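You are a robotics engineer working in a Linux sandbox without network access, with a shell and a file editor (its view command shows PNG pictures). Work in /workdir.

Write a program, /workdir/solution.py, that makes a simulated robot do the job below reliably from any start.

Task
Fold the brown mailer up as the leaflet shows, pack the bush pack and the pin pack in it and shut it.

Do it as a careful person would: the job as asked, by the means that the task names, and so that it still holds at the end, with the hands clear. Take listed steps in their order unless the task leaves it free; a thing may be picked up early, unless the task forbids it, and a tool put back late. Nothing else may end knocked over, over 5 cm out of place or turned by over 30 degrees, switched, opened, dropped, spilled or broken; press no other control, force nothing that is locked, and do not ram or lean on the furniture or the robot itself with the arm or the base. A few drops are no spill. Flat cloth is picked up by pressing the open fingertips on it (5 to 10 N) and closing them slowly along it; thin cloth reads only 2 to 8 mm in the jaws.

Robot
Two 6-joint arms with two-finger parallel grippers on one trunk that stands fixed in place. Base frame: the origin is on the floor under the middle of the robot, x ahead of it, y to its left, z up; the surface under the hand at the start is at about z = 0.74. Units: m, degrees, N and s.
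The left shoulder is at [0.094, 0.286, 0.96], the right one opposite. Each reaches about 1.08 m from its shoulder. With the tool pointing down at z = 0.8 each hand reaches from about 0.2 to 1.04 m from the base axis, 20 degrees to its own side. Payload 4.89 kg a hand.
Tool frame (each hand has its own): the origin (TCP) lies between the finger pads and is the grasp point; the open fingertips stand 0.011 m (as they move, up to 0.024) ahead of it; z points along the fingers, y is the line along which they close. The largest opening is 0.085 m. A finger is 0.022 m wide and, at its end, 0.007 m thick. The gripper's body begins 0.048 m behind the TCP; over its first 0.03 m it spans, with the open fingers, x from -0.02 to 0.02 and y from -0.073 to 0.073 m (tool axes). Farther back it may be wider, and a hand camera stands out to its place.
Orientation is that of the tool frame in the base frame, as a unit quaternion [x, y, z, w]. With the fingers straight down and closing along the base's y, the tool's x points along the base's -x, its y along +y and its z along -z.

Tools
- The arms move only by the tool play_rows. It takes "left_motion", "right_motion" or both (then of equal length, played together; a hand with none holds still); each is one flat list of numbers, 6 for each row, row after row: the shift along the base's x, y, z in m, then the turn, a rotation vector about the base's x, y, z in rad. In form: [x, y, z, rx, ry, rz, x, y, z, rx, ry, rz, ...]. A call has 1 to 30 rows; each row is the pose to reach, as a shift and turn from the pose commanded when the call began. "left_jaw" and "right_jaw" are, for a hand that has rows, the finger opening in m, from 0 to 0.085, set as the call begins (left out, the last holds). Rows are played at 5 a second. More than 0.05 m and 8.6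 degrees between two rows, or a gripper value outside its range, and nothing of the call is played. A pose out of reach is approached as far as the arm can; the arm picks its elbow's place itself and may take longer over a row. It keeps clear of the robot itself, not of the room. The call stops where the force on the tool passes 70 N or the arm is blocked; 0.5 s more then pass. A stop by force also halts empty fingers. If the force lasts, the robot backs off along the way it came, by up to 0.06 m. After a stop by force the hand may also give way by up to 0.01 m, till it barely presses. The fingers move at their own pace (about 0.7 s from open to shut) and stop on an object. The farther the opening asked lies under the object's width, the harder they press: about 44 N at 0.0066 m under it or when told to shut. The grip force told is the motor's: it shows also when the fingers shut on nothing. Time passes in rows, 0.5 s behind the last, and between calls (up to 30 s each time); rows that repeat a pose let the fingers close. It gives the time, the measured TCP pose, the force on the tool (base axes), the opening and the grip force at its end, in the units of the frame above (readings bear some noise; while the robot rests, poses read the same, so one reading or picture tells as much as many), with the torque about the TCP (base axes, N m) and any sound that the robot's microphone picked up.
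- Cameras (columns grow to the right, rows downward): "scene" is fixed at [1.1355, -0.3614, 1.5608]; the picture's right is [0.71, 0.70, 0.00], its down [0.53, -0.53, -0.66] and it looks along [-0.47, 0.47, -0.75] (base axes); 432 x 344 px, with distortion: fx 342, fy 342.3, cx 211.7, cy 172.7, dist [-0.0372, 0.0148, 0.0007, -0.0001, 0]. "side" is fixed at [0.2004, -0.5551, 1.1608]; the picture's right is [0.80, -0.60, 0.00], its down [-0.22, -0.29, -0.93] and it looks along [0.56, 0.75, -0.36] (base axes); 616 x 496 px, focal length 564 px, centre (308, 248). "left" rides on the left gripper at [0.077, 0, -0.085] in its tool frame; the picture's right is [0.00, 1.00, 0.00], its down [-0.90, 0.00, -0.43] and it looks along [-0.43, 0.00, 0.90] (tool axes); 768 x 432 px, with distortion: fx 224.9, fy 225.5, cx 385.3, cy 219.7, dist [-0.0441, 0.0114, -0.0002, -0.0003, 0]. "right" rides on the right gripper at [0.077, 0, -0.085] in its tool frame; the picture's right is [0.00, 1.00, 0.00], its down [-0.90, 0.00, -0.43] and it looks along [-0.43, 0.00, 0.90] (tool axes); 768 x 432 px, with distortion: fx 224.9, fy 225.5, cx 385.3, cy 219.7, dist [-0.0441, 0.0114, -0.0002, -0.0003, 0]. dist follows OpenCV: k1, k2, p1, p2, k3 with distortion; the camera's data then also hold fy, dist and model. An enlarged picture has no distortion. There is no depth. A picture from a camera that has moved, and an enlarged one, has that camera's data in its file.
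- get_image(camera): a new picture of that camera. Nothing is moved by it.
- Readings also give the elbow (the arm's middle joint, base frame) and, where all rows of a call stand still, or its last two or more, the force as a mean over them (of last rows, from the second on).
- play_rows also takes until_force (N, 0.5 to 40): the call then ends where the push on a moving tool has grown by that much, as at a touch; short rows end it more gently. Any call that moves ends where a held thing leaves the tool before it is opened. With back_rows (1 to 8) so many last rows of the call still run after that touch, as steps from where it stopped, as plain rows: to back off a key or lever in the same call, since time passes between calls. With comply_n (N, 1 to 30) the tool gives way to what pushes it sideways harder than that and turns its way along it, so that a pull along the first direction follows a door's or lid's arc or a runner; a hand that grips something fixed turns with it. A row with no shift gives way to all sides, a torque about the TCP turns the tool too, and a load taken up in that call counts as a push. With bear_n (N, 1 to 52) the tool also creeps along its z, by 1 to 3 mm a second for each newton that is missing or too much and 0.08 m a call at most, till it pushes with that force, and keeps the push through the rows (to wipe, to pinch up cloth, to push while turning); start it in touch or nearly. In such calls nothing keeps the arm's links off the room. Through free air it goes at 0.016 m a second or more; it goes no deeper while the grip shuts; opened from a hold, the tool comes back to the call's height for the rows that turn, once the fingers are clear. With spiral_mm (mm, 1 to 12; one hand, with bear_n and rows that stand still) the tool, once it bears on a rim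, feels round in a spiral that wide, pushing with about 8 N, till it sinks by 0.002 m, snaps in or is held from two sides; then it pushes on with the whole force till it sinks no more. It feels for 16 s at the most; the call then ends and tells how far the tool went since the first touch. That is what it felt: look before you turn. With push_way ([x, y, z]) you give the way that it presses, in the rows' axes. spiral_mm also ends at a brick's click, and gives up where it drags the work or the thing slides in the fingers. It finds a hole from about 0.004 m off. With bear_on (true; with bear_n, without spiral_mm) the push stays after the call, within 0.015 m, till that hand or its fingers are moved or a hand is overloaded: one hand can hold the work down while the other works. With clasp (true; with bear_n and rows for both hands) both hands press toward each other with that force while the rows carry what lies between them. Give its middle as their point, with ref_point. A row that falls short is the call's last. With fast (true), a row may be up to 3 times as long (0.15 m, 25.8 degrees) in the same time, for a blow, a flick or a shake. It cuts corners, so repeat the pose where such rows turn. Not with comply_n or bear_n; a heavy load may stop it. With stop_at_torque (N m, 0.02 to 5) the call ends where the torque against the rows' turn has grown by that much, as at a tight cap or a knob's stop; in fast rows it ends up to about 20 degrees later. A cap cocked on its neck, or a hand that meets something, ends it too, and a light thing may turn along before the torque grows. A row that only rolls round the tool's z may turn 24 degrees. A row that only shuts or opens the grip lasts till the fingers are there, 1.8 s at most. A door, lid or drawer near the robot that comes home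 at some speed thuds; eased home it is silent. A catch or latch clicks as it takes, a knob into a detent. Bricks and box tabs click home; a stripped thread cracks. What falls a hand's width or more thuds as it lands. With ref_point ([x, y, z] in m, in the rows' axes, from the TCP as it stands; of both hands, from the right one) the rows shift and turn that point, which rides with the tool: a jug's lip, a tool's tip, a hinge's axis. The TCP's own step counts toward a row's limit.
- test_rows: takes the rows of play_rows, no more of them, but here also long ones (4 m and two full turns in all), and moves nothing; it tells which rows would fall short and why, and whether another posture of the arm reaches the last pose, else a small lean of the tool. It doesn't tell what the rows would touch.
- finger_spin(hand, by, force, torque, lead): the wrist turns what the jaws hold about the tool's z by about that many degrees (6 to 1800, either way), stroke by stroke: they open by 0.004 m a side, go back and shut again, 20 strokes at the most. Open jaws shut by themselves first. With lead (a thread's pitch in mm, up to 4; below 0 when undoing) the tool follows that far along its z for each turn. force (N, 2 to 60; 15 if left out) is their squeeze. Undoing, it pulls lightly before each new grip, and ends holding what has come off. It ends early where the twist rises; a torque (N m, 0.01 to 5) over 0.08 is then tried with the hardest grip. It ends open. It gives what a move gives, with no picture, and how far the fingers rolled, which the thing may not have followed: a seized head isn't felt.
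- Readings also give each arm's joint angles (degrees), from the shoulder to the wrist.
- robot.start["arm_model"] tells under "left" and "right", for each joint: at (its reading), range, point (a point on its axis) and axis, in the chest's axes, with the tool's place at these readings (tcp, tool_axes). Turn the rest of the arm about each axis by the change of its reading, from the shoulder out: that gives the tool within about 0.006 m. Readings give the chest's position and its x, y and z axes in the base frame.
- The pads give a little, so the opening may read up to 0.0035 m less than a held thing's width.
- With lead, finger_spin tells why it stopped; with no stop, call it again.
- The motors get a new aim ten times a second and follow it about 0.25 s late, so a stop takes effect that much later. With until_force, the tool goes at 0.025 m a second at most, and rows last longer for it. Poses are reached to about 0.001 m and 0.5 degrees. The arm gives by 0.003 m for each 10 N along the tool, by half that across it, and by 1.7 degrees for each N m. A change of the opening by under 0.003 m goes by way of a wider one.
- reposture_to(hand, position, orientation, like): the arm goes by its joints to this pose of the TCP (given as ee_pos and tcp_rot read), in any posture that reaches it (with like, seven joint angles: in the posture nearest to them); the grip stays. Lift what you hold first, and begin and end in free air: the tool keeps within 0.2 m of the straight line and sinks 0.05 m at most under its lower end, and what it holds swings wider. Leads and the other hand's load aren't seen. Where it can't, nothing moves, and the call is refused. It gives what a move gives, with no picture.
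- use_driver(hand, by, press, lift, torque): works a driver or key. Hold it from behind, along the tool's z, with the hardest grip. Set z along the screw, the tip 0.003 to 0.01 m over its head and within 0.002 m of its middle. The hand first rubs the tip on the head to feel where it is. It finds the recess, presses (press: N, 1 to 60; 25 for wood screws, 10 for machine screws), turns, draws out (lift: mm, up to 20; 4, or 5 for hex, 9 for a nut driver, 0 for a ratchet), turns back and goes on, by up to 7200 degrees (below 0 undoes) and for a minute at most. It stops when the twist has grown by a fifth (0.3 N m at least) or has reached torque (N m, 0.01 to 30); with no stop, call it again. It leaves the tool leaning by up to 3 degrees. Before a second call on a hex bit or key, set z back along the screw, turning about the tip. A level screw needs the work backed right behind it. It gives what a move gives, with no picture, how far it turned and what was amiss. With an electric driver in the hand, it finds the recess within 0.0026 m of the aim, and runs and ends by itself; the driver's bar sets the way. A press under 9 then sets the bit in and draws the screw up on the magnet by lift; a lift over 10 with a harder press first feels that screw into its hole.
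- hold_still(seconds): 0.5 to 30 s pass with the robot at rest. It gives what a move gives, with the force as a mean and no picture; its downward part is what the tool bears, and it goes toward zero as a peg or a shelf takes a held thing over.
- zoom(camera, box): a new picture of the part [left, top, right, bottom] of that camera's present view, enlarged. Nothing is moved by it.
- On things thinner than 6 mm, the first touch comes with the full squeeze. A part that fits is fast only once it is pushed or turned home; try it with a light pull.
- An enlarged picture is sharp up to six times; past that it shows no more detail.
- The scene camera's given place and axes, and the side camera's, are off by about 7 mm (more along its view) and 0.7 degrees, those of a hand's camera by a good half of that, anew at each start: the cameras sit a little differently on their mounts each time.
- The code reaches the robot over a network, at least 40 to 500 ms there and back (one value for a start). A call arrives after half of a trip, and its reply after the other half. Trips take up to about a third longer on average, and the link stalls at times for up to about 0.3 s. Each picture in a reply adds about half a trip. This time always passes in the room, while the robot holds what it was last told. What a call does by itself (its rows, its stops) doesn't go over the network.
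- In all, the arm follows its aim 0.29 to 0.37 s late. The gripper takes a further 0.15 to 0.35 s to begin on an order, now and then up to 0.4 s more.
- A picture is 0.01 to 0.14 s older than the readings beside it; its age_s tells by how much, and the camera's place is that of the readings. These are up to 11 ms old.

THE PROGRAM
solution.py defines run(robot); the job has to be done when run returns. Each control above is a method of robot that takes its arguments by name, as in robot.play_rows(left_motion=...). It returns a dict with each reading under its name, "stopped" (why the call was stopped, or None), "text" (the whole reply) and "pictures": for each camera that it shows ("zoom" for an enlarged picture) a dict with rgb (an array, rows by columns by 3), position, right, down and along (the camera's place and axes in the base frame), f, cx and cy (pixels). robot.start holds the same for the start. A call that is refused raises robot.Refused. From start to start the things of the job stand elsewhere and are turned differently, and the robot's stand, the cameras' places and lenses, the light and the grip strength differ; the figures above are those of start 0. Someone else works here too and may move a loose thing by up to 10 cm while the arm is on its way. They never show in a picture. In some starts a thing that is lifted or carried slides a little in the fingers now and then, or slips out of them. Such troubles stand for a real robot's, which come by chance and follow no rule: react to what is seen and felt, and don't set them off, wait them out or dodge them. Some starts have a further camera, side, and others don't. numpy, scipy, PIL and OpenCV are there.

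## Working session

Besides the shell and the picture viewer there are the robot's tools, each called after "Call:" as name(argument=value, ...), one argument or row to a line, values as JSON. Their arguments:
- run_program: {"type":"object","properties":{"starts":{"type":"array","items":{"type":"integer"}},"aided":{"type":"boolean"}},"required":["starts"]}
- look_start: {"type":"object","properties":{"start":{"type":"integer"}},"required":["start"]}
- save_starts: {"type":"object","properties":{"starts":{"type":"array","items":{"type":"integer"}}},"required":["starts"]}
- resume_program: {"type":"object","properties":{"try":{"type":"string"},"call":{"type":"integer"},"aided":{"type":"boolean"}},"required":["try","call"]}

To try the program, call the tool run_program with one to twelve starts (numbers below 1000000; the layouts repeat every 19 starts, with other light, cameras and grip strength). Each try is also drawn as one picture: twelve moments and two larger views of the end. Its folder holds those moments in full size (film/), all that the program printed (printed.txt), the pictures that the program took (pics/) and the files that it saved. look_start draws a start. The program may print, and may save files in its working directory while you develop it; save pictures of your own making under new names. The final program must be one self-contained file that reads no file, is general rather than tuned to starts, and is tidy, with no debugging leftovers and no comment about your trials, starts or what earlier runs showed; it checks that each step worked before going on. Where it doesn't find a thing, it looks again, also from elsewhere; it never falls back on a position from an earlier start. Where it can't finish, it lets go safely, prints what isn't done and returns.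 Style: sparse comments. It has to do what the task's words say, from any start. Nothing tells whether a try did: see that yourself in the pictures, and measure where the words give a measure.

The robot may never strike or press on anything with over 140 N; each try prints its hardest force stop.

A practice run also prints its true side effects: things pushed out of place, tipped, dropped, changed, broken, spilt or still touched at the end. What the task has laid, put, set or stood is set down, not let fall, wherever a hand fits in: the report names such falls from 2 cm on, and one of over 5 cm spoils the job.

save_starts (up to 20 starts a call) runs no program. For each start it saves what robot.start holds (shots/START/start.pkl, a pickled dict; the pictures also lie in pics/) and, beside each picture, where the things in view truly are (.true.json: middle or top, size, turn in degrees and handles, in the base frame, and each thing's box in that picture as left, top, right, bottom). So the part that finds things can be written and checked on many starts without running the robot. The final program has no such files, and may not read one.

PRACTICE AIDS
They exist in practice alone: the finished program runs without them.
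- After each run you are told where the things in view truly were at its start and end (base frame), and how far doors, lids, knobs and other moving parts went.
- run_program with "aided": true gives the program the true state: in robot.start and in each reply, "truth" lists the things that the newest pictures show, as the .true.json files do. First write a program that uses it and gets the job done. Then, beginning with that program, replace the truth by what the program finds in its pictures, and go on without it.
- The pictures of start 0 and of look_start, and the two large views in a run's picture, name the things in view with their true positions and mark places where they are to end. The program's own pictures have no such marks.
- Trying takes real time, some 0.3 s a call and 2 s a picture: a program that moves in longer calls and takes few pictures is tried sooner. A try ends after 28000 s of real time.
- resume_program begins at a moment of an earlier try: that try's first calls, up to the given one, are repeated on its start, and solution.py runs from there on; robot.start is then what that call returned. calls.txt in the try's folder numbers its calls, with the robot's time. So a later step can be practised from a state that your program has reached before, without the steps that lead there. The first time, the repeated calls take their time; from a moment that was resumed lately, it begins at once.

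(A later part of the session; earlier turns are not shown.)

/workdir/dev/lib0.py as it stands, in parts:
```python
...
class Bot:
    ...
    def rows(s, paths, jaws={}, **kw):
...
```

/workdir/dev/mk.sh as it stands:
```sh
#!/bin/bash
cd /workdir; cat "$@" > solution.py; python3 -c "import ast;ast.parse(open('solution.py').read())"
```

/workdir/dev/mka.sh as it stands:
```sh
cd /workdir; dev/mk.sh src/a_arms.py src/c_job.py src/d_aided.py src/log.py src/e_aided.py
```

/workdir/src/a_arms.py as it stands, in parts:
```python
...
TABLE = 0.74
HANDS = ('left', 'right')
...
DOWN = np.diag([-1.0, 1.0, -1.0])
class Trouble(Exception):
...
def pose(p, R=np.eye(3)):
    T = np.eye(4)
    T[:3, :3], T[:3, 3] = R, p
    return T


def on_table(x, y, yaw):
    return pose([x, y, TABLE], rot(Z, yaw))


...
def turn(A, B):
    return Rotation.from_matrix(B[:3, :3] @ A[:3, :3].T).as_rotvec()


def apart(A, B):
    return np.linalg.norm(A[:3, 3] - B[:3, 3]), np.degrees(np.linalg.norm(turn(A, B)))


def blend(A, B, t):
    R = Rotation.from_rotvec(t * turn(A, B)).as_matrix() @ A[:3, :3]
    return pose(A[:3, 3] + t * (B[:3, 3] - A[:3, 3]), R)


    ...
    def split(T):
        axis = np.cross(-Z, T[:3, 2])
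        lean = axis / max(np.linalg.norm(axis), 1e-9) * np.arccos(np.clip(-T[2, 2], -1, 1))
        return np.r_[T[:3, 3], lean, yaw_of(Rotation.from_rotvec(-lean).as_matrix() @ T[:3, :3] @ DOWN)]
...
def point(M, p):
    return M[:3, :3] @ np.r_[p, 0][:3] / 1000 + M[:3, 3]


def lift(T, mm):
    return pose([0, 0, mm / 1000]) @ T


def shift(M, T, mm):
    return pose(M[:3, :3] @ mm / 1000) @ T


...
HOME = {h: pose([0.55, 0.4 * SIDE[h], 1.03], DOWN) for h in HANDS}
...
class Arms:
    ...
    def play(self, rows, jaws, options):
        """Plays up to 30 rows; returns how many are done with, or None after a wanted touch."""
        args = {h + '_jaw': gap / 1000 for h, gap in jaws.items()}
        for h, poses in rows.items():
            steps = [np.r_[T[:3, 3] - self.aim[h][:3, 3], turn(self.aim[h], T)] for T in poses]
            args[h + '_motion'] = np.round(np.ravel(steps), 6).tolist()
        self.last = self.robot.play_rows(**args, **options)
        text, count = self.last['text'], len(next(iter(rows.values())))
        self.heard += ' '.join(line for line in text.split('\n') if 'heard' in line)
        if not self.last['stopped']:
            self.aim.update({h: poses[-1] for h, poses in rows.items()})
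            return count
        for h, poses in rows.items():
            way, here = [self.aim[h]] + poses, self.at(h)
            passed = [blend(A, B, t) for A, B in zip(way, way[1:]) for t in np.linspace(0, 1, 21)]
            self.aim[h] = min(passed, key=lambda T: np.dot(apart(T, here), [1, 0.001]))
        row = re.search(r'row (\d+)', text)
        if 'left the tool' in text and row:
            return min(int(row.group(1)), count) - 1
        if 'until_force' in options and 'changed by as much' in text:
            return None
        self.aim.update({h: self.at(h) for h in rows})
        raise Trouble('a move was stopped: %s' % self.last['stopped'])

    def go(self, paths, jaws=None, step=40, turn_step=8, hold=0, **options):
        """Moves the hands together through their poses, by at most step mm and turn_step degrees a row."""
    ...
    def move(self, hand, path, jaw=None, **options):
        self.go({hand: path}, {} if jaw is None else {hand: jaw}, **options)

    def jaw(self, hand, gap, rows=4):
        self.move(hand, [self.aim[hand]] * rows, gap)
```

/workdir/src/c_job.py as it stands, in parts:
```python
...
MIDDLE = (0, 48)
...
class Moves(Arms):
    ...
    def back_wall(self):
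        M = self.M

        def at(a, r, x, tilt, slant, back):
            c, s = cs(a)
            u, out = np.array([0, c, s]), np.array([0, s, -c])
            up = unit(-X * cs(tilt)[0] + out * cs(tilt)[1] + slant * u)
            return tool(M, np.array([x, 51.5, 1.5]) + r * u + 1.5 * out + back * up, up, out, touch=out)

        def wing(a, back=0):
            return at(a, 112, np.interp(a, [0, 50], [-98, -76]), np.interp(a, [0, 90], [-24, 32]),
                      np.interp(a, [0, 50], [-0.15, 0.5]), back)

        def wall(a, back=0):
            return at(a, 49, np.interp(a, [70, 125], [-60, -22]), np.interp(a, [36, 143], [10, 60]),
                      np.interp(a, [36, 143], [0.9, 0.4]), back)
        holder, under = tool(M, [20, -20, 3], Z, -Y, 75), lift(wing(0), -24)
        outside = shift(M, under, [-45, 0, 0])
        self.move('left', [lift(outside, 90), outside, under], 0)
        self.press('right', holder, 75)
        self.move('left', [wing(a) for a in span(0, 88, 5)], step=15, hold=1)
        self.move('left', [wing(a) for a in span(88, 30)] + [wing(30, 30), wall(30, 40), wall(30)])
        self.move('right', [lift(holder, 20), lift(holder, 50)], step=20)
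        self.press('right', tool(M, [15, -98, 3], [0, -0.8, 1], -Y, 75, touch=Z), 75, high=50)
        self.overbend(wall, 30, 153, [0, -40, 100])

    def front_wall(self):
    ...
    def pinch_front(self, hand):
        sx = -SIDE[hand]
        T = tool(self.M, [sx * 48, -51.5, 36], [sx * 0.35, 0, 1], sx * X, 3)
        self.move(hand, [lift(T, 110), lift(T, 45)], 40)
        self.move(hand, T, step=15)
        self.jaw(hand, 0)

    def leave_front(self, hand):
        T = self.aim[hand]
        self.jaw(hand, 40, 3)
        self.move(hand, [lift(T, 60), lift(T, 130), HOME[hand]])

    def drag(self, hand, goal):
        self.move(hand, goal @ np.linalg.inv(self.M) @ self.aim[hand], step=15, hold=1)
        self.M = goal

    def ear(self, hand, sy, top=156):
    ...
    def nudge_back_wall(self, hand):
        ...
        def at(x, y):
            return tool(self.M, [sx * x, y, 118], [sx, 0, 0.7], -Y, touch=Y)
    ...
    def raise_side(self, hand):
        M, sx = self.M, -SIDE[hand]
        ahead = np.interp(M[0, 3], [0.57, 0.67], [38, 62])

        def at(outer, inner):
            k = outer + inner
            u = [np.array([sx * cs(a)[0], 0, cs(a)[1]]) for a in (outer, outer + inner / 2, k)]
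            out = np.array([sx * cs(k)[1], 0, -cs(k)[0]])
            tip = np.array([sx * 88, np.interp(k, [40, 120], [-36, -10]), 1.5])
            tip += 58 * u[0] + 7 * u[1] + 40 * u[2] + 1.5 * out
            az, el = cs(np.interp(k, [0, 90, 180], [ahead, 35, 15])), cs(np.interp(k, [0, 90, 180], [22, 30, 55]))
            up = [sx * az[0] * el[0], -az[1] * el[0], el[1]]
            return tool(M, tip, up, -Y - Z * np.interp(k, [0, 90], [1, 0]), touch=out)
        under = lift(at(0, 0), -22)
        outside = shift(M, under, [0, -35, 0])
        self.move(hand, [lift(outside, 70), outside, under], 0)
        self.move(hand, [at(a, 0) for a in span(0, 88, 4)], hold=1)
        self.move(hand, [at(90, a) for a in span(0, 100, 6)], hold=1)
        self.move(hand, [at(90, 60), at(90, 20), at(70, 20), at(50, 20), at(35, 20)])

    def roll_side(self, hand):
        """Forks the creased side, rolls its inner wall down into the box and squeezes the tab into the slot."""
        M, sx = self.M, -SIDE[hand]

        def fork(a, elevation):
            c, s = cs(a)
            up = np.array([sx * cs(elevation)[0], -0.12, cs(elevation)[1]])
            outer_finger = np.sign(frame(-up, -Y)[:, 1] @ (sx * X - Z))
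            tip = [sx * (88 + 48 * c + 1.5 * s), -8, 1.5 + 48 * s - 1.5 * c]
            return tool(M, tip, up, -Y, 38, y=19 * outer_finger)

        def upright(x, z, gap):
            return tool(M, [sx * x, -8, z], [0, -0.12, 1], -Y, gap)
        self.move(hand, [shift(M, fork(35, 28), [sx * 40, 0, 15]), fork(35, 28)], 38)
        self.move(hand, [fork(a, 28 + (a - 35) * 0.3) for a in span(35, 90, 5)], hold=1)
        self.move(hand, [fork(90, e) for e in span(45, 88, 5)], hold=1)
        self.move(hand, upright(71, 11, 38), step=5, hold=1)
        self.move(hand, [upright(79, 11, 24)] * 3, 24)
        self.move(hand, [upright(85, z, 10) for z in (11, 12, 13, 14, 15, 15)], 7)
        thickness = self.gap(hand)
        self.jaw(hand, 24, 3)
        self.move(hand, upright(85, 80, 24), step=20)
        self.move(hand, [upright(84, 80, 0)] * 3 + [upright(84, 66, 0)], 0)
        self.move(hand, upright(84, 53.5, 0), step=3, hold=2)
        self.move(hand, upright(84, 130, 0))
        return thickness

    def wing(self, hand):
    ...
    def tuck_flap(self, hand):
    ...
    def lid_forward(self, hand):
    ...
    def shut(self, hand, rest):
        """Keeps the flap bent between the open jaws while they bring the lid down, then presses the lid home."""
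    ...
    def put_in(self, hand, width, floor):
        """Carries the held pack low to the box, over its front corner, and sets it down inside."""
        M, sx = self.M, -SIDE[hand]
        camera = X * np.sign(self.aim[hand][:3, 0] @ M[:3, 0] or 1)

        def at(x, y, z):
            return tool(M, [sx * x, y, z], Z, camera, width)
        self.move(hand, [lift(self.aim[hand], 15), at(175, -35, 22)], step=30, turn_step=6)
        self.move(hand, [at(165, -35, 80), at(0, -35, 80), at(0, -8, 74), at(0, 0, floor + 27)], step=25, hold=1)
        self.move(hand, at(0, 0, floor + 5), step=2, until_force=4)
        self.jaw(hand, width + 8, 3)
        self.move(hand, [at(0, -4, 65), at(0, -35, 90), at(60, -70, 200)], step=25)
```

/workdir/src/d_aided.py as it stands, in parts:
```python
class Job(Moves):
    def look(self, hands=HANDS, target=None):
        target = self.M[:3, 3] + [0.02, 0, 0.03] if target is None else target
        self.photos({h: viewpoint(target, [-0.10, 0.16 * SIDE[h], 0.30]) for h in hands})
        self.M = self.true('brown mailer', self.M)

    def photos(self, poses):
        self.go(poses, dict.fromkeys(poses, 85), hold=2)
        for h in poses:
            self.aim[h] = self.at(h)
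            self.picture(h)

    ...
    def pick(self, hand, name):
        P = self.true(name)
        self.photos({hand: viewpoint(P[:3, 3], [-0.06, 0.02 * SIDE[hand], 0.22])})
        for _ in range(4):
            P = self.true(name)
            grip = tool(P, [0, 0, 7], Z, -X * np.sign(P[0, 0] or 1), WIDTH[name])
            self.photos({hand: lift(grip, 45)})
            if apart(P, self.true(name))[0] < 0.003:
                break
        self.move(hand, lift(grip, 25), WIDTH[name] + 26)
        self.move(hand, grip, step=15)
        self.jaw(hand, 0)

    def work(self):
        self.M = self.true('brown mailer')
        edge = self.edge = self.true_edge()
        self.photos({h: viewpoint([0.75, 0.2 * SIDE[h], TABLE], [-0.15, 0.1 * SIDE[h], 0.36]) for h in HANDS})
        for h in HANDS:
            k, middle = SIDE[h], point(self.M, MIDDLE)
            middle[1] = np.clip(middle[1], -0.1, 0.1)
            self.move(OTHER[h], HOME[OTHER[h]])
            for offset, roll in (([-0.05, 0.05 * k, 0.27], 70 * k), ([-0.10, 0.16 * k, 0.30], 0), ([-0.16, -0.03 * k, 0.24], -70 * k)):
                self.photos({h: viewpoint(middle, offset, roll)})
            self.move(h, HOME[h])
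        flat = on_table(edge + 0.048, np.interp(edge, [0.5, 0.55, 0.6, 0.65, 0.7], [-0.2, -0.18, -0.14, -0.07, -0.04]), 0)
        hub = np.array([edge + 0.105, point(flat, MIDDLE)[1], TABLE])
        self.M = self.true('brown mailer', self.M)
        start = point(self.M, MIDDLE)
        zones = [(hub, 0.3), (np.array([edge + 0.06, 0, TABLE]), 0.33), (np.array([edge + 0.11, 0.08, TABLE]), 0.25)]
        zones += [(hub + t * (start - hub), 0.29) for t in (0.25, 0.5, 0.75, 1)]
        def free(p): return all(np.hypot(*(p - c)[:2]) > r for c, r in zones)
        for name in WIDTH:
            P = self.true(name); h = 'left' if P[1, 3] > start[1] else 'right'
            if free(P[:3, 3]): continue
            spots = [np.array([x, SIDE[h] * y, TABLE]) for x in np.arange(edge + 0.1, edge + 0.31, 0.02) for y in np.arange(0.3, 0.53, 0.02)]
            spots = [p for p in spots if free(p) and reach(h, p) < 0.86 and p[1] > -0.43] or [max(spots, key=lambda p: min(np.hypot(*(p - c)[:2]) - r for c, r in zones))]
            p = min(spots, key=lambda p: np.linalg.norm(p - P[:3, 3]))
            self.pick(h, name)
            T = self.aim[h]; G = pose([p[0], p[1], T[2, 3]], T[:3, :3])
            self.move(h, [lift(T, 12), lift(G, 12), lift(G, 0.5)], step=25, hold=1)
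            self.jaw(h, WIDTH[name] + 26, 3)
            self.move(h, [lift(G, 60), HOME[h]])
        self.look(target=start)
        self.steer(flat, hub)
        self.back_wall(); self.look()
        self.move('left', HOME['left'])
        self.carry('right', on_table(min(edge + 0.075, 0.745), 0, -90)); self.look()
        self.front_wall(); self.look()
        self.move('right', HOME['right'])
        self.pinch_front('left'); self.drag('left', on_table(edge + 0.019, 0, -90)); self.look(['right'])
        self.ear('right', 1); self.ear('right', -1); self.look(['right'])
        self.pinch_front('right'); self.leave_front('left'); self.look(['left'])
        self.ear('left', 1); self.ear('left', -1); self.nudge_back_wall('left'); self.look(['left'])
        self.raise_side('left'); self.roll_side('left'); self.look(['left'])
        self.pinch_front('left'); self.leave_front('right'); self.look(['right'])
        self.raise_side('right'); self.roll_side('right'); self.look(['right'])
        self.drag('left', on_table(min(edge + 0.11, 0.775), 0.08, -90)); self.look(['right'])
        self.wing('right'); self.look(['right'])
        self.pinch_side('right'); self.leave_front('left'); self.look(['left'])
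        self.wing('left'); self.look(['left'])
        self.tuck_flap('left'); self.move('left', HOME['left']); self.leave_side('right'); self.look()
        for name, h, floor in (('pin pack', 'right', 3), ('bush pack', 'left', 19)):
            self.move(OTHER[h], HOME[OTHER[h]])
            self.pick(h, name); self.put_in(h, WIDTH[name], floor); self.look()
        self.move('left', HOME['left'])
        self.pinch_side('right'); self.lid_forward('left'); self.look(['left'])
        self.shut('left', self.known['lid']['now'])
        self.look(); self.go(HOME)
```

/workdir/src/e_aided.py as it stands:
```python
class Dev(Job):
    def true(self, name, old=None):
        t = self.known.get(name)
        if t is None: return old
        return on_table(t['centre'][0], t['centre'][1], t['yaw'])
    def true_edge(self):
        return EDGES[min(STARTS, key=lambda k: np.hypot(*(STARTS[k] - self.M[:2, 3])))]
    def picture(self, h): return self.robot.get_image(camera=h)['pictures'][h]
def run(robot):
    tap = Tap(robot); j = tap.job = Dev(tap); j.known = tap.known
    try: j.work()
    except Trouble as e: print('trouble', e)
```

```bash
cd /workdir; sed -n '138,147p;165,170p' runs/028_start11/log.txt | sed -E 's/(bw|fw|lbe|lfe|rbe|rfe|llw|rlw|tf|l)=-?[0-9]+ //g' | cut -c1-230; python3 dev/lg.py 028_start11 176 276 b | cut -c1-100 | head -24
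```

```text
138 357s roll_side: liw=2 low=69 lwt=43 |l p-139.6,-9.6,54.7 F-0.9,-0.2,1.5 g37.8 e-0.4,1.1,-0.5 
139 361s roll_side: liw=4 low=90 lwt=57 |l p-93.2,-11.3,78.1 F-0.2,-0.6,1.2 g37.8 e-0.9,-0.6,-0.8 
140 364s roll_side: liw=9 low=90 lwt=99 |l p-72.0,-11.3,72.4 F-0.4,-0.3,1.8 g37.8 e-0.7,-0.6,-0.3 
141 366s roll_side: liw=51 low=90 lwt=99 |l p-72.5,-10.0,32.5 F1.0,0.8,0.9 g37.8 e-1.5,0.7,-1.1 
142 369s roll_side: liw=99 low=89 lwt=73 |l p-80.1,-10.4,32.8 F1.4,-0.7,-0.2 g24.6 e-1.1,0.5,-2.0 !! stopped in row 3 (left hand): the held thing left the tool; the commanded pose is now the measured one
143 370s roll_side: liw=99 low=89 lwt=73 |l p-80.0,-10.4,32.8 F-0.1,-0.2,-0.2 g24.6 e-1.0,0.5,-2.0 
144 372s roll_side: liw=111 low=90 lwt=69 bro[0.62, 0.002, 0.744] -90.0 t2 |l p-85.8,-10.7,36.3 F-0.2,-0.2,-3.9 g9.2 e-0.8,0.2,-2.8 
145 374s roll_side: liw=99 low=89 lwt=72 bro[0.62, 0.002, 0.742] -90.0 t1 |l p-85.5,-10.3,37.6 F0.5,-0.3,1.3 g24.2 e-0.5,0.6,-1.5 
146 375s roll_side: liw=60 low=52 lwt=56 bro[0.62, 0.001, 0.742] -90.0 t1 |l p-86.9,-8.9,100.6 F0.8,0.7,0.1 g24.0 e-1.9,2.0,-3.2 
147 377s roll_side: liw=61 low=51 lwt=57 bro[0.62, 0.001, 0.742] -90.0 t0 |l p-86.3,-9.9,87.8 F-0.4,0.1,0.2 g0.0 e-2.3,1.0,-2.0 
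165 424s roll_side: liw=60 low=49 lwt=56 riw=9 row=90 rwt=98 |r p72.4,-9.9,72.5 F-0.3,0.7,1.5 g37.9 e1.1,0.8,-0.2 
166 426s roll_side: liw=60 low=49 lwt=56 riw=51 row=90 rwt=99 bro[0.619, 0.001, 0.741] -90.0 t0 |r p71.7,-9.7,33.1 F-0.9,0.1,1.4 g37.9 e0.7,1.0,-0.5 
167 428s roll_side: liw=60 low=49 lwt=56 riw=72 row=89 rwt=91 bro[0.619, 0.0, 0.742] -90.0 t0 |r p78.5,-9.1,33.7 F-2.3,-1.5,0.2 g24.9 e-0.5,1.8,-1.1 
168 430s roll_side: liw=60 low=49 lwt=56 riw=110 row=90 rwt=70 bro[0.619, 0.0, 0.744] -90.0 t1 |r p85.4,-9.5,37.6 F0.5,0.4,-3.3 g8.9 e0.4,1.4,-1.5 
169 432s roll_side: liw=60 low=49 lwt=56 riw=101 row=90 rwt=78 bro[0.619, 0.001, 0.742] -90.0 t0 |r p85.5,-9.5,38.4 F0.3,0.5,0.0 g23.8 e0.5,1.4,-0.7 
170 434s roll_side: liw=60 low=49 lwt=56 riw=100 row=90 rwt=79 |r p87.1,-10.1,103.5 F-0.6,-0.2,0.7 g23.8 e2.1,0.8,-0.3 
176 drag bw=87 fw=90 lbe=89 lfe=90 liw=60 llw=2 low=49 lwt=56 l=-3 rfe=89 riw=87 rwt=92 bro[.711,.08
179 wing bw=89 rbe=89 rlw=5 bro[.713,.087,.742] -87 
180 wing rlw=130 row=90 bro[.711,.081,.742] -90 
181 wing l=-1 rlw=159  
183 wing l=-3 rlw=131  
184 wing l=-5 rlw=92  
185 wing bw=91  
191 leave_front  bro[.711,.082,.742] -90 
196 wing liw=62 llw=135 lwt=58 bro[.711,.082,.744] -90 t1 
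197 wing liw=60 llw=159 lwt=56 l=2 bro[.711,.082,.742] -90 
199 wing llw=132  
200 wing llw=95 low=42  
201 wing bw=89 l=-1  
205 tuck_flap bw=86 llw=92 l=1 tf=18 bro[.712,.082,.743] -90 
206 tuck_flap bw=84 l=-40 tf=95 bro[.71,.082,.742] -90 
207 tuck_flap l=-18 tf=48 bro[.711,.082,.742] -90 
211 leave_side  bro[.711,.082,.741] -90 
221 pick  pin[.912,-.515,.748] 49 
227 put_in bw=82 fw=82 riw=93 rwt=86 bro[.71,.081,.743] -90 t1 
228 put_in riw=95 bro[.64,.021,.935] -90 
229 photos bw=73 fw=75 rbe=84 rfe=84 riw=59 row=48 rwt=50 bro[.714,-.011,.787] -138 t62 heard: thud
240 put_in  bus[.821,.131,.762] 42 
241 put_in bw=84 low=47 bro[.679,-.133,.792] -124 t73 bus[.719,-.011,.805] 42 t3 
242 put_in  bro[.679,-.134,.791] -124 t74 bus[.72,-.011,.804] 42 t4 touch
```

```bash
cd /workdir; grep -h "out of reach\|passed its\|blocked" runs/028_start{0,11,18}/log.txt | sed -E 's/: .*!!/ /' | cut -c1-200; python3 dev/lg.py 028_start11 214 224 v | cut -c1-120; python3 dev/lg.py 028_start18 254 259 v | cut -c1-120; python3 dev/lg.py 028_start0 20 86 b | cut -c1-70 | tr '\n' ';'
```

```text
86 175s back_wall  left hand out of reach, approached as far as the arm can: row 9 (row 9: the arm would meet the robot's body; short by 0.011 m and 3.0 degrees)
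89 183s back_wall  left hand out of reach, approached as far as the arm can: row 6 (row 6: the arm would meet the robot's body; short by 0.01 m and 8.0 degrees)
90 184s back_wall  left hand out of reach, approached as far as the arm can: row 2 (row 2: the arm would meet the robot's body; short by 0.014 m and 6.0 degrees)
95 193s back_wall/overbend  left hand out of reach, approached as far as the arm can: row 5 (row 5: the arm would meet the robot's body; short by 0.005 m and 4.0 degrees)
96 195s back_wall/overbend  left hand out of reach, approached as far as the arm can: row 2 (row 2: the arm would meet the robot's body; short by 0.005 m and 5.0 degrees)
99 207s back_wall/overbend  left hand out of reach, approached as far as the arm can: row 5 (row 5: the arm would meet the robot's body; short by 0.011 m and 7.0 degrees)
116 246s front_wall  left hand out of reach, approached as far as the arm can: row 8 (row 8: the arm would meet the other arm; short by 0.01 m and 2.0 degrees)
134 302s ear  right hand out of reach, approached as far as the arm can: row 11 (row 11: joint 3 at its end (1 is at the shoulder); short by 0.008 m and 3.0 degrees)
135 304s ear  right hand out of reach, approached as far as the arm can: row 3 (row 3: joint 3 at its end (1 is at the shoulder); short by 0.006 m and 0.0 degrees)
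137 311s ear  right hand out of reach, approached as far as the arm can: row 3 (row 3: joint 3 at its end (1 is at the shoulder); short by 0.007 m and 0.0 degrees)
166 416s raise_side  left hand out of reach, approached as far as the arm can: row 8 (row 8: the arm would meet the other arm; short by 0.007 m and 1.0 degrees)
168 423s raise_side  left hand out of reach, approached as far as the arm can: row 5 (row 5: the arm would meet the other arm; short by 0.018 m and 3.0 degrees)
169 425s roll_side  left hand out of reach, approached as far as the arm can: row 6 (row 6: the arm would meet the robot's body; short by 0.022 m and 1.0 degrees)
182 453s pinch_front  left hand out of reach, approached as far as the arm can: row 5 (row 5: the arm would meet the other arm; short by 0.004 m and 1.0 degrees)
189 471s raise_side  right hand out of reach, approached as far as the arm can: row 13 (row 13: joint 3 at its end (1 is at the shoulder); short by 0.006 m and 2.0 degrees)
190 473s raise_side  right hand out of reach, approached as far as the arm can: row 3 (row 3: joint 3 at its end (1 is at the shoulder); short by 0.008 m and 2.0 degrees)
192 480s raise_side  right hand out of reach, approached as far as the arm can: row 5 (row 5: joint 3 at its end (1 is at the shoulder); short by 0.015 m and 3.0 degrees)
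193 482s roll_side  right hand out of reach, approached as far as the arm can: row 1 (row 1: joint 3 at its end (1 is at the shoulder); short by 0.006 m and 6.0 degrees)
209 519s wing  right hand out of reach, approached as far as the arm can: row 6 (row 6: the arm is stretched; short by 0.014 m and 5.0 degrees)
215 535s wing  right hand out of reach, approached as far as the arm can: row 2 (row 2: joint 3 at its end (1 is at the shoulder); short by 0.01 m and 0.0 degrees)
225 561s wing  left hand out of reach, approached as far as the arm can: row 18 (row 18: joint 6 at its end (1 is at the shoulder); short by 0.008 m and 7.0 degrees)
226 562s wing  left hand out of reach, approached as far as the arm can: row 4 (row 4: joint 6 at its end (1 is at the shoulder); short by 0.009 m and 1.0 degrees)
230 571s wing  left hand out of reach, approached as far as the arm can: row 4 (row 4: joint 6 at its end (1 is at the shoulder); short by 0.009 m and 1.0 degrees)
231 573s wing  left hand out of reach, approached as far as the arm can: row 1 (row 1: joint 6 at its end (1 is at the shoulder); short by 0.011 m and 1.0 degrees)
236 588s tuck_flap  left hand out of reach, approached as far as the arm can: row 19 (row 19: the arm would meet the other arm; short by 0.003 m and 1.0 degrees)
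294 720s shut/backstop  right hand out of reach, approached as far as the arm can: row 8 (row 8: joint 3 at its end (1 is at the shoulder); short by 0.004 m and 1.0 degrees)
296 726s shut  left hand out of reach, approached as far as the arm can: row 15 (row 15: the arm would meet the other arm; short by 0.006 m and 2.0 degrees)
304 744s shut  right hand out of reach, approached as far as the arm can: row 1 (row 1: joint 3 at its end (1 is at the shoulder); short by 0.024 m and 0.0 degrees)
252 614s lid_forward  left hand out of reach, approached as far as the arm can: row 13 (row 13: joint 3 at its end (1 is at the shoulder); short by 0.036 m and 4.0 degrees)
254 621s lid_forward  left hand out of reach, approached as far as the arm can: row 14 (row 14: joint 3 at its end (1 is at the shoulder); short by 0.03 m and 0.0 degrees)
257 628s shut  left hand out of reach, approached as far as the arm can: row 16 (row 16: joint 3 at its end (1 is at the shoulder); short by 0.016 m and 6.0 degrees)
214 picture*get_ lbe=89 liw=60 llw=92 lwt=55 l=-18 rbe=89 rfe=89 riw=88 rlw=92 row=90 rwt=91 tf=49  
215 picture*get_   
216  bw=84 fw=90  l p-317,-161,291 F-0,-0,0 g84.7 
217 photos lfe=90 low=42  r p576,162,147 F-1,-0,0 g85.4 
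218 picture*get_   
219 photos   r p563,136,72 F0,-0,0 g85.4 
220 picture*get_   
221 pick  pin[.912,-.515,.748] 49 r p563,134,54 F1,-0,1 g70.4 
222 pick   r p563,134,29 F1,1,0 g70.4 
223 pick   r p563,134,29 F-1,0,-0 g0.0 
224 put_in   r p176,-36,44 F-0,-0,-1 g0.0 
254 picture*get_ bw=84 fw=86 lbe=89 lfe=89 liw=86 llw=92 low=90 lwt=93 l=-18 riw=86 rlw=94 tf=49  
255 pick   l p-340,24,53 F-0,0,-0 g80.1 
256 pick rbe=89  l p-341,23,27 F-1,0,0 g80.1 
257 pick   l p-341,23,27 F-0,-0,0 g53.9 
258 put_in rfe=89 bus[.766,.319,.748] 75 l p-176,-35,42 F0,-0,0 g0.2 LEFT 
259 put_in   l p-175,-36,42 F0,1,-0 g0.2 
26 pick  pin[.755,-.22,.748] 145 ;27   pin[.851,-.361,.749] 145 ;28   pin[.851,-.361,.748] 145 ;37   bus[.69,.52,.749] 139 ;38   bus[.69,.52,.748] 139 ;45 slide  bro[.723,.075,.742] -168 ;46 slide  bro[.694,-.001,.742] -163 ;47 slide  bro[.693,-.001,.742] -163 ;52 slide  bro[.693,-.001,.741] -163 ;53 slide  bro[.661,-.065,.741] -160 ;54 slide  bro[.66,-.065,.742] -160 ;59 slide  bro[.66,-.066,.742] -160 ;60 slide  bro[.615,-.114,.742] -100 ;67 slide  bro[.624,-.158,.742] -44 ;74 slide  bro[.604,-.174,.742] -7 ;75 slide  bro[.603,-.174,.742] -7 ;81 slide  bro[.6,-.18,.741] -1 ;82 slide  bro[.599,-.18,.741] -1 ;86 back_wall   left hand OOR: row 9 (row 9: the arm would meet the rob;
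```

```bash
cd /workdir && python3 - <<'E'
s=open('src/c_job.py').read()
s=s.replace("np.interp(a, [0, 50], [-0.15, 0.5]), back)","np.interp(a, [0, 50], [self.slant, max(self.slant, 0.5)]), back)")
open('src/c_job.py','w').write(s)
E
cat > src/e_probe.py <<'E'
class Dry(Moves):
    slant = -0.15
    def __init__(s, robot):
        s.robot = robot; s.aim = dict(HOME); s.rec = {h: [] for h in HANDS}
    def play(s, rows, jaws, options):
        for h, p in rows.items(): s.rec[h] += p; s.aim[h] = p[-1]
        return len(p)
    def wait(s, t): pass
    def gap(s, h): return 9
    def test(s, h):
        P = [s.rec[h][0]]
        for T in s.rec[h]:
            d, a = apart(T, P[-1])
            if d > 0.03 or a > 10: P.append(T)
        out = []
        for i in range(0, len(P), 28):
            a = {h + '_motion': np.round(np.ravel([np.r_[T[:3, 3] - HOME[h][:3, 3], turn(HOME[h], T)] for T in [lift(P[i], max(0, 1000 * (0.95 - P[i][2, 3])))] + P[i:i + 28]]), 5).tolist()}
            try: t = s.robot.test_rows(**a)['text']
            except s.robot.Refused as e: t = 'REF ' + str(e)
            out.append('%d+ %s' % (i, t))
        return out
def run(robot):
    A = Arms(robot); A.go(HOME); A.go({'right': pose([0.55, -0.6, 1.03], DOWN)}); f = open('probe.txt', 'w')
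    for edge in (0.5, 0.55):
      for y in (-0.3, -0.24, -0.18, -0.1):
        for slant in (-0.15, 0.2, 0.5, 0.8):
            d = Dry(robot); d.slant = slant; d.M = on_table(edge + 0.048, y, 0); d.back_wall()
            print(edge, y, slant, d.test('left'), file=f)
    for edge in (0.55,):
        for name, x, y, fn in (('front', edge + 0.075, 0, lambda d: d.front_wall()), ('ears', edge + 0.019, 0, lambda d: (d.ear('left', 1), d.ear('left', -1), d.nudge_back_wall('left'))),
                           ('side', edge + 0.019, 0, lambda d: (d.raise_side('left'), d.roll_side('left'), d.pinch_front('left'))), ('lid', edge + 0.11, 0.08, lambda d: (d.wing('left'), d.tuck_flap('left'), d.lid_forward('left'), d.shut('left', 3)))):
            d = Dry(robot); d.M = on_table(x, y, -90); fn(d); print(edge, name, d.test('left'), file=f)
    f.close()
E
dev/mk.sh src/a_arms.py src/c_job.py src/e_probe.py
```

```text
(no output)
```

Call:
run_program(
  starts=[5],
  aided=true,
)

```text
start 5: the program ran to its end; ended at 16 s after 74 calls; force stops 0; side effects: none; picture: runs/029_start5/film.png
truly, at the start (base frame, m): brown mailer middle [0.735, 0.006, 0.741], turned 39.0 degrees; bush pack middle [0.863, 0.277, 0.748], turned 70.0 degrees; brown mailer inside top [0.732, 0.01, 0.743], turned 39.0 degrees; pin pack middle [0.708, -0.258, 0.748], turned -117.0 degrees; brown mailer right lid wing middle [0.712, 0.193, 0.741], turned to 0.0 degrees (shut 90.0, open 0.0); brown mailer tuck flap middle [0.589, 0.19, 0.741], turned to -0.0 degrees (shut 90.0, open 0.0); brown mailer lid middle [0.635, 0.131, 0.741], turned to -0.0 degrees (shut 90.0, open 0.0); brown mailer right back ear middle [0.77, 0.135, 0.741], turned to 0.0 degrees (shut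 90.0, open 0.0); brown mailer left inner wall middle [0.593, -0.107, 0.741], turned to -0.0 degrees (shut 90.0, open 0.0); brown mailer back wall middle [0.685, 0.07, 0.741], turned to -0.0 degrees (shut 90.0, open 0.0); brown mailer left wall top middle [0.618, -0.087, 0.741], turned to -0.0 degrees (shut 90.0, open 0.0); brown mailer left lid wing middle [0.559, 0.07, 0.741], turned to 0.0 degrees (shut 90.0, open 0.0); brown mailer left outer wall middle [0.643, -0.067, 0.741], turned to -0.0 degrees (shut 90.0, open 0.0); brown mailer left front ear middle [0.7, -0.122, 0.741], turned to -0.0 degrees (shut 90.0, open 0.0); brown mailer right outer wall middle [0.827, 0.08, 0.741], turned to -0.0 degrees (shut 90.0, open 0.0); brown mailer right wall top middle [0.852, 0.1, 0.741], turned to -0.0 degrees (shut 90.0, open 0.0)
truly, at the end (base frame, m): brown mailer middle [0.735, 0.006, 0.741], turned 39.0 degrees; bush pack middle [0.863, 0.277, 0.748], turned 70.0 degrees; brown mailer inside top [0.732, 0.01, 0.743], turned 39.0 degrees; pin pack middle [0.708, -0.258, 0.748], turned -117.0 degrees; brown mailer tuck flap middle [0.589, 0.19, 0.741], turned to -0.0 degrees (shut 90.0, open 0.0); brown mailer right lid wing middle [0.712, 0.193, 0.741], turned to 0.0 degrees (shut 90.0, open 0.0); brown mailer lid middle [0.635, 0.131, 0.741], turned to -0.0 degrees (shut 90.0, open 0.0); brown mailer left lid wing middle [0.559, 0.07, 0.741], turned to 0.0 degrees (shut 90.0, open 0.0); brown mailer right back ear middle [0.77, 0.135, 0.741], turned to 0.0 degrees (shut 90.0, open 0.0)
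truly, parts that move: brown mailer right lid wing turns from 90 (shut) to 0 (open) degrees: 0 at the start, 0 to 0 on the way, 0 at the end; brown mailer tuck flap turns from 90 (shut) to 0 (open) degrees: -0 at the start, -0 to -0 on the way, -0 at the end; brown mailer lid turns from 90 (shut) to 0 (open) degrees: -0 at the start, -0 to -0 on the way, -0 at the end; brown mailer right back ear turns from 90 (shut) to 0 (open) degrees: 0 at the start, 0 to 0 on the way, 0 at the end; brown mailer left inner wall turns from 90 (shut) to 0 (open) degrees: -0 at the start, -0 to -0 on the way, -0 at the end; brown mailer back wall turns from 90 (shut) to 0 (open) degrees: -0 at the start, -0 to -0 on the way, -0 at the end; brown mailer left wall top turns from 90 (shut) to 0 (open) degrees: -0 at the start, -0 to -0 on the way, -0 at the end; brown mailer left lid wing turns from 90 (shut) to 0 (open) degrees: 0 at the start, 0 to 0 on the way, 0 at the end
```

```bash
cd /workdir; f=$(ls -d runs/*_start5 | tail -1); head -c 1500 $f/probe.txt; wc $f/probe.txt
```

```text
0.5 -0.3 -0.15 ["0+ left hand would fall short: row 17, 18, 19, 20, 21, 22, 23, 24, 25, 26, 27, 28, 29 (row 17: the arm would meet the robot's body; short by 0.037 m and 4.0 degrees; another posture of the arm reaches the last pose)", "28+ left hand would fall short: row 4, 5, 6, 7 (row 4: the arm would meet the robot's body; short by 0.014 m and 9.0 degrees; another posture of the arm reaches the last pose)"]
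0.5 -0.3 0.2 ["0+ left hand would fall short: row 16, 17, 18, 19, 20, 21, 22, 23, 24, 25, 26, 27, 28, 29 (row 16: the arm would meet the robot's body; short by 0.01 m and 1.0 degrees; another posture of the arm reaches the last pose)", "28+ left hand would fall short: row 2, 3, 4 (row 2: the arm would meet the robot's body; short by 0.07 m and 0.0 degrees; another posture of the arm reaches the last pose)"]
0.5 -0.3 0.5 ["0+ left hand would fall short: row 15, 16, 17, 18, 19, 20, 21, 22, 23, 24, 29 (row 15: the arm would meet the robot's body; short by 0.022 m and 3.0 degrees; another posture of the arm reaches the last pose)", '28+ every row is in reach']
0.5 -0.3 0.8 ["0+ left hand would fall short: row 15, 16, 17, 18, 19, 20, 21, 22 (row 15: the arm would meet the robot's body; short by 0.021 m and 3.0 degrees; another posture of the arm reaches the last pose)", '28+ every row is in reach']
0.5 -0.24 -0.15 ["0+ left hand would fall short: row 15, 16, 17, 18, 19, 20, 21, 22, 23, 24, 25, 26, 27, 28, 29 (row 15: the arm would meet the robot's body; short by 0.021 m and   36 1839 9001 runs/029_start5/probe.txt
```

```bash
cd /workdir; cat > dev/pr.py <<'E'
import re,sys
for l in open(sys.argv[1]):
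    head,_,r=l.partition(' ['); out=[]
    for m in re.finditer(r'(\d+)\+ (every row|\w+ hand would fall short: row ([\d, ]+) \(row \d+: ([^;]+); short by ([\d.]+))',r):
        if m.group(3): k=[int(x)+int(m.group(1)) for x in m.group(3).split(',')]; out.append('%d-%d(%d)%s'%(k[0],k[-1],len(k),m.group(4).replace('the arm would meet the ','').replace("robot's ",'')[:8]))
    print(head,*out or ['ok'],end=' ; ')
E
python3 dev/pr.py runs/029_start5/probe.txt
```

```text
0.5 -0.3 -0.15 17-29(13)body 32-35(4)body ; 0.5 -0.3 0.2 16-29(14)body 30-32(3)body ; 0.5 -0.3 0.5 15-29(11)body ; 0.5 -0.3 0.8 15-22(8)body ; 0.5 -0.24 -0.15 15-29(15)body 30-38(9)body ; 0.5 -0.24 0.2 14-29(16)body 30-31(2)body ; 0.5 -0.24 0.5 14-29(13)body ; 0.5 -0.24 0.8 14-28(9)body ; 0.5 -0.18 -0.15 14-29(16)body 30-39(10)body ; 0.5 -0.18 0.2 13-29(17)body ; 0.5 -0.18 0.5 13-28(13)body ; 0.5 -0.18 0.8 13-27(9)body ; 0.5 -0.1 -0.15 13-29(17)body 30-36(7)body ; 0.5 -0.1 0.2 12-29(18)body ; 0.5 -0.1 0.5 11-27(15)body ; 0.5 -0.1 0.8 10-27(12)body ; 0.55 -0.3 -0.15 16-29(14)body ; 0.55 -0.3 0.2 16-25(10)body ; 0.55 -0.3 0.5 ok ; 0.55 -0.3 0.8 ok ; 0.55 -0.24 -0.15 15-29(15)body ; 0.55 -0.24 0.2 15-24(10)body ; 0.55 -0.24 0.5 15-17(3)body ; 0.55 -0.24 0.8 ok ; 0.55 -0.18 -0.15 14-29(16)body ; 0.55 -0.18 0.2 14-23(10)body ; 0.55 -0.18 0.5 13-15(3)body ; 0.55 -0.18 0.8 ok ; 0.55 -0.1 -0.15 12-29(18)body ; 0.55 -0.1 0.2 12-22(11)body ; 0.55 -0.1 0.5 12-18(7)body ; 0.55 -0.1 0.8 12-15(4)joint 4  ; 0.55 front ok ; 0.55 ears ok ; 0.55 side 10-12(3)body ; 0.55 lid ok ; 
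```

```bash
cd /workdir && python3 - <<'E'
s=open('src/c_job.py').read()
s=s.replace("""            return at(a, 112, np.interp(a, [0, 50], [-98, -76]), np.interp(a, [0, 90], [-24, 32]),
                      np.interp(a, [0, 50], [self.slant, max(self.slant, 0.5)]), back)""","""            return at(a, 112, np.interp(a, [0, 50], [-98, -76]), np.interp(a, [0, 90], [-24, 32]), 0.8, back)""")
s=s.replace("outside = shift(M, under, [-45, 0, 0])","outside = shift(M, under, [-40, 35, 0])")
s=s.replace("ahead = np.interp(M[0, 3], [0.57, 0.67], [38, 62])","ahead = self.ahead")
open('src/c_job.py','w').write(s)
s=open('src/e_probe.py').read()
s=s[:s.index("    for edge in (0.5, 0.55)")]+'''    for edge, ys in ((0.53, (-0.3, -0.24, -0.2)), (0.55, (-0.24, -0.2, -0.16)), (0.6, (-0.2, -0.14, -0.08, -0.02)), (0.65, (-0.14, -0.07, 0)), (0.7, (-0.1, -0.04, 0.02))):
        for y in ys:
            d = Dry(robot); d.M = on_table(edge + 0.048, y, 0); d.back_wall()
            print(edge, y, d.test('left'), file=f)
    for edge in (0.53, 0.55, 0.6):
        for y in (0, -0.04, -0.08, -0.12):
            for ahead in (38, 50, 62):
                d = Dry(robot); d.ahead = ahead; d.M = on_table(edge + 0.019, y, -90); d.raise_side('left'); print('S', edge, y, ahead, d.test('left'), file=f)
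    f.close()
'''
open('src/e_probe.py','w').write(s)
E
dev/mk.sh src/a_arms.py src/c_job.py src/e_probe.py
```

```text
(no output)
```

Call:
run_program(
  starts=[5],
  aided=true,
)

```text
start 5: the program ran to its end; ended at 14 s after 70 calls; force stops 0; side effects: none; picture: runs/030_start5/film.png
truly, at the start (base frame, m): brown mailer middle [0.735, 0.006, 0.741], turned 39.0 degrees; bush pack middle [0.863, 0.277, 0.748], turned 70.0 degrees; brown mailer inside top [0.732, 0.01, 0.743], turned 39.0 degrees; pin pack middle [0.708, -0.258, 0.748], turned -117.0 degrees; brown mailer right lid wing middle [0.712, 0.193, 0.741], turned to 0.0 degrees (shut 90.0, open 0.0); brown mailer tuck flap middle [0.589, 0.19, 0.741], turned to -0.0 degrees (shut 90.0, open 0.0); brown mailer lid middle [0.635, 0.131, 0.741], turned to -0.0 degrees (shut 90.0, open 0.0); brown mailer right back ear middle [0.77, 0.135, 0.741], turned to 0.0 degrees (shut 90.0, open 0.0); brown mailer left inner wall middle [0.593, -0.107, 0.741], turned to -0.0 degrees (shut 90.0, open 0.0); brown mailer back wall middle [0.685, 0.07, 0.741], turned to -0.0 degrees (shut 90.0, open 0.0); brown mailer left wall top middle [0.618, -0.087, 0.741], turned to -0.0 degrees (shut 90.0, open 0.0); brown mailer left lid wing middle [0.559, 0.07, 0.741], turned to 0.0 degrees (shut 90.0, open 0.0); brown mailer left outer wall middle [0.643, -0.067, 0.741], turned to -0.0 degrees (shut 90.0, open 0.0); brown mailer left front ear middle [0.7, -0.122, 0.741], turned to -0.0 degrees (shut 90.0, open 0.0); brown mailer right outer wall middle [0.827, 0.08, 0.741], turned to -0.0 degrees (shut 90.0, open 0.0); brown mailer right wall top middle [0.852, 0.1, 0.741], turned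 to -0.0 degrees (shut 90.0, open 0.0)
truly, at the end (base frame, m): brown mailer middle [0.735, 0.006, 0.741], turned 39.0 degrees; bush pack middle [0.863, 0.277, 0.748], turned 70.0 degrees; brown mailer inside top [0.732, 0.01, 0.743], turned 39.0 degrees; pin pack middle [0.708, -0.258, 0.748], turned -117.0 degrees; brown mailer tuck flap middle [0.589, 0.19, 0.741], turned to -0.0 degrees (shut 90.0, open 0.0); brown mailer right lid wing middle [0.712, 0.193, 0.741], turned to 0.0 degrees (shut 90.0, open 0.0); brown mailer lid middle [0.635, 0.131, 0.741], turned to -0.0 degrees (shut 90.0, open 0.0); brown mailer left lid wing middle [0.559, 0.07, 0.741], turned to 0.0 degrees (shut 90.0, open 0.0); brown mailer right back ear middle [0.77, 0.135, 0.741], turned to 0.0 degrees (shut 90.0, open 0.0)
truly, parts that move: brown mailer right lid wing turns from 90 (shut) to 0 (open) degrees: 0 at the start, 0 to 0 on the way, 0 at the end; brown mailer tuck flap turns from 90 (shut) to 0 (open) degrees: -0 at the start, -0 to -0 on the way, -0 at the end; brown mailer lid turns from 90 (shut) to 0 (open) degrees: -0 at the start, -0 to -0 on the way, -0 at the end; brown mailer right back ear turns from 90 (shut) to 0 (open) degrees: 0 at the start, 0 to 0 on the way, 0 at the end; brown mailer left inner wall turns from 90 (shut) to 0 (open) degrees: -0 at the start, -0 to -0 on the way, -0 at the end; brown mailer back wall turns from 90 (shut) to 0 (open) degrees: -0 at the start, -0 to -0 on the way, -0 at the end; brown mailer left wall top turns from 90 (shut) to 0 (open) degrees: -0 at the start, -0 to -0 on the way, -0 at the end; brown mailer left lid wing turns from 90 (shut) to 0 (open) degrees: 0 at the start, 0 to 0 on the way, 0 at the end
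```

```bash
cd /workdir; f=$(ls -d runs/*_start5 | tail -1); python3 dev/pr.py $f/probe.txt
```

```text
0.53 -0.3 ok ; 0.53 -0.24 ok ; 0.53 -0.2 15-15(1)joint 4  ; 0.55 -0.24 ok ; 0.55 -0.2 ok ; 0.55 -0.16 13-14(2)joint 4  ; 0.6 -0.2 ok ; 0.6 -0.14 ok ; 0.6 -0.08 13-14(2)joint 4  ; 0.6 -0.02 8-9(2)joint 4  ; 0.65 -0.14 ok ; 0.65 -0.07 ok ; 0.65 0 ok ; 0.7 -0.1 ok ; 0.7 -0.04 ok ; 0.7 0.02 ok ; S 0.53 0 38 10-14(5)body ; S 0.53 0 50 9-15(7)body ; S 0.53 0 62 9-16(8)body ; S 0.53 -0.04 38 10-12(3)body ; S 0.53 -0.04 50 9-14(6)body ; S 0.53 -0.04 62 9-14(6)body ; S 0.53 -0.08 38 ok ; S 0.53 -0.08 50 11-13(3)joint 4  ; S 0.53 -0.08 62 11-14(4)joint 4  ; S 0.53 -0.12 38 ok ; S 0.53 -0.12 50 14-14(1)joint 4  ; S 0.53 -0.12 62 14-14(1)joint 4  ; S 0.55 0 38 10-12(3)body ; S 0.55 0 50 9-13(5)body ; S 0.55 0 62 9-14(6)body ; S 0.55 -0.04 38 ok ; S 0.55 -0.04 50 11-12(2)joint 4  ; S 0.55 -0.04 62 10-13(4)joint 4  ; S 0.55 -0.08 38 ok ; S 0.55 -0.08 50 13-13(1)joint 4  ; S 0.55 -0.08 62 12-13(2)joint 4  ; S 0.55 -0.12 38 ok ; S 0.55 -0.12 50 ok ; S 0.55 -0.12 62 ok ; S 0.6 0 38 ok ; S 0.6 0 50 ok ; S 0.6 0 62 12-12(1)joint 4  ; S 0.6 -0.04 38 ok ; S 0.6 -0.04 50 ok ; S 0.6 -0.04 62 ok ; S 0.6 -0.08 38 ok ; S 0.6 -0.08 50 ok ; S 0.6 -0.08 62 ok ; S 0.6 -0.12 38 ok ; S 0.6 -0.12 50 ok ; S 0.6 -0.12 62 ok ; 
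```

```bash
cd /workdir && python3 - <<'E'
s=open('src/c_job.py').read()
s=s.replace("ahead = self.ahead","ahead = np.interp(M[0, 3], [0.57, 0.67], [38, 55])")
s=s.replace("""        self.move(hand, [upright(85, z, 10) for z in (11, 12, 13, 14, 15, 15)], 7)
        thickness = self.gap(hand)
""","""        self.move(hand, [upright(85, z, 10) for z in (11, 12, 13, 14, 15, 15)], 7)
        self.move(hand, upright(85, 5, 10), step=2, hold=1)
        thickness = self.gap(hand)
""")
s=s.replace("""        self.jaw(hand, 24, 3)
        self.move(hand, upright(85, 80, 24), step=20)""","""        self.move(hand, [upright(85, 9, 24)] * 3, 24)
        self.move(hand, upright(85, 80, 24), step=20)""")
open('src/c_job.py','w').write(s)
s=open('src/a_arms.py').read()
a=s.index("        if not self.last['stopped']:"); b=s.index("    def go(")
s=s[:a]+'''        if not self.last['stopped'] and 'out of reach' not in text:
            self.aim.update({h: poses[-1] for h, poses in rows.items()})
            return count
        if "on the row's line" in text:
            for h, poses in rows.items():
                way, here = [self.aim[h]] + poses, self.at(h)
                passed = [blend(A, B, t) for A, B in zip(way, way[1:]) for t in np.linspace(0, 1, 21)]
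                self.aim[h] = min(passed, key=lambda T: np.dot(apart(T, here), [1, 0.001]))
            return None
        self.aim.update({h: self.at(h) for h in rows})
        if 'left the tool' in text:
            return min(int(re.search(r'row (\\d+)', text).group(1)), count) - 1
        raise Trouble(self.last['stopped'] or 'a pose is out of reach')

'''+s[b:]
open('src/a_arms.py','w').write(s)
s=open('src/d_aided.py').read()
s=s.replace("self.aim[h] = self.at(h)","self.aim[h] = blend(self.aim[h], self.at(h), 0.25)")
s=s.replace("np.interp(edge, [0.5, 0.55, 0.6, 0.65, 0.7], [-0.2, -0.18, -0.14, -0.07, -0.04])","np.interp(edge, [0.55, 0.6, 0.65, 0.7], [-0.24, -0.18, -0.1, -0.06])")
s=s.replace("hub = np.array([edge + 0.105, point(flat, MIDDLE)[1], TABLE])","hub = np.array([edge + 0.105, -0.03, TABLE]); aside = np.interp(edge, [0.55, 0.6], [0.08, 0])")
s=s.replace("(np.array([edge + 0.06, 0, TABLE]), 0.33),","(np.array([edge + 0.02, aside, TABLE]), 0.33), (np.array([edge + 0.02, -aside, TABLE]), 0.33), (flat[:3, 3], 0.24), (point(flat, (190, 0)), 0.14),")
s=s.replace("self.drag('left', on_table(edge + 0.019, 0, -90))","self.drag('left', on_table(edge + 0.019, 0, -90))")
s=s.replace("self.pinch_front('right'); self.leave_front('left'); self.look(['left'])","self.pinch_front('right'); self.leave_front('left'); self.drag('right', on_table(edge + 0.019, -aside, -90)); self.look(['left'])")
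s=s.replace("self.pinch_front('left'); self.leave_front('right'); self.look(['right'])","self.pinch_front('left'); self.leave_front('right'); self.drag('left', on_table(edge + 0.019, aside, -90)); self.look(['right'])")
s=s.replace("self.raise_side('left'); self.roll_side('left'); self.look(['left'])","self.side('left')").replace("self.raise_side('right'); self.roll_side('right'); self.look(['right'])","self.side('right')")
s=s.replace("    def work(self):","""    def side(self, h):
        self.raise_side(h)
        for _ in range(3):
            self.heard = ''; self.roll_side(h); self.look([h])
            if 'click' in self.heard: return
        raise Trouble('side')

    def take(self, h, name):
        for _ in range(4):
            self.pick(h, name)
            if self.gap(h) > 30:
                self.move(h, lift(self.aim[h], 12), step=10, hold=1)
                if self.gap(h) > 30: return
            self.jaw(h, 85); self.move(h, lift(self.aim[h], 60))
        raise Trouble('take')

    def work(self):""")
s=s.replace("""            self.pick(h, name)
            T = self.aim[h]; G""","""            self.take(h, name)
            T = lift(self.aim[h], -12); G""").replace("self.pick(h, name); self.put_in","self.take(h, name); self.put_in")
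s=s.replace("self.move(hand, grip, step=15)","self.move(hand, grip, step=10, until_force=12)")
open('src/d_aided.py','w').write(s)
s=open('src/c_job.py').read()
s=s.replace("[lift(self.aim[hand], 15), at(175, -35, 22)]","at(175, -35, 22)")
open('src/c_job.py','w').write(s)
E
sh dev/mka.sh; sed -i 's/finger_gap.\]=0;/finger_gap'"'"']=0.044;/; s/text=..,time_s/text="heard click",time_s/' dev/k2.py; python3 dev/k2.py 0 5 9 11 14 18 | cut -c1-150
```

```text
0 0.55 calls 239 pics 52 t 672 {}
5 0.55 calls 229 pics 48 t 642 {}
9 0.55 calls 215 pics 44 t 616 {}
11 0.6 calls 219 pics 46 t 625 {'back_wall': {'!lim4-left'}}
14 0.65 calls 224 pics 48 t 636 {}
18 0.7 calls 233 pics 50 t 647 {'shut/backstop': {'!lim3-right'}}
```

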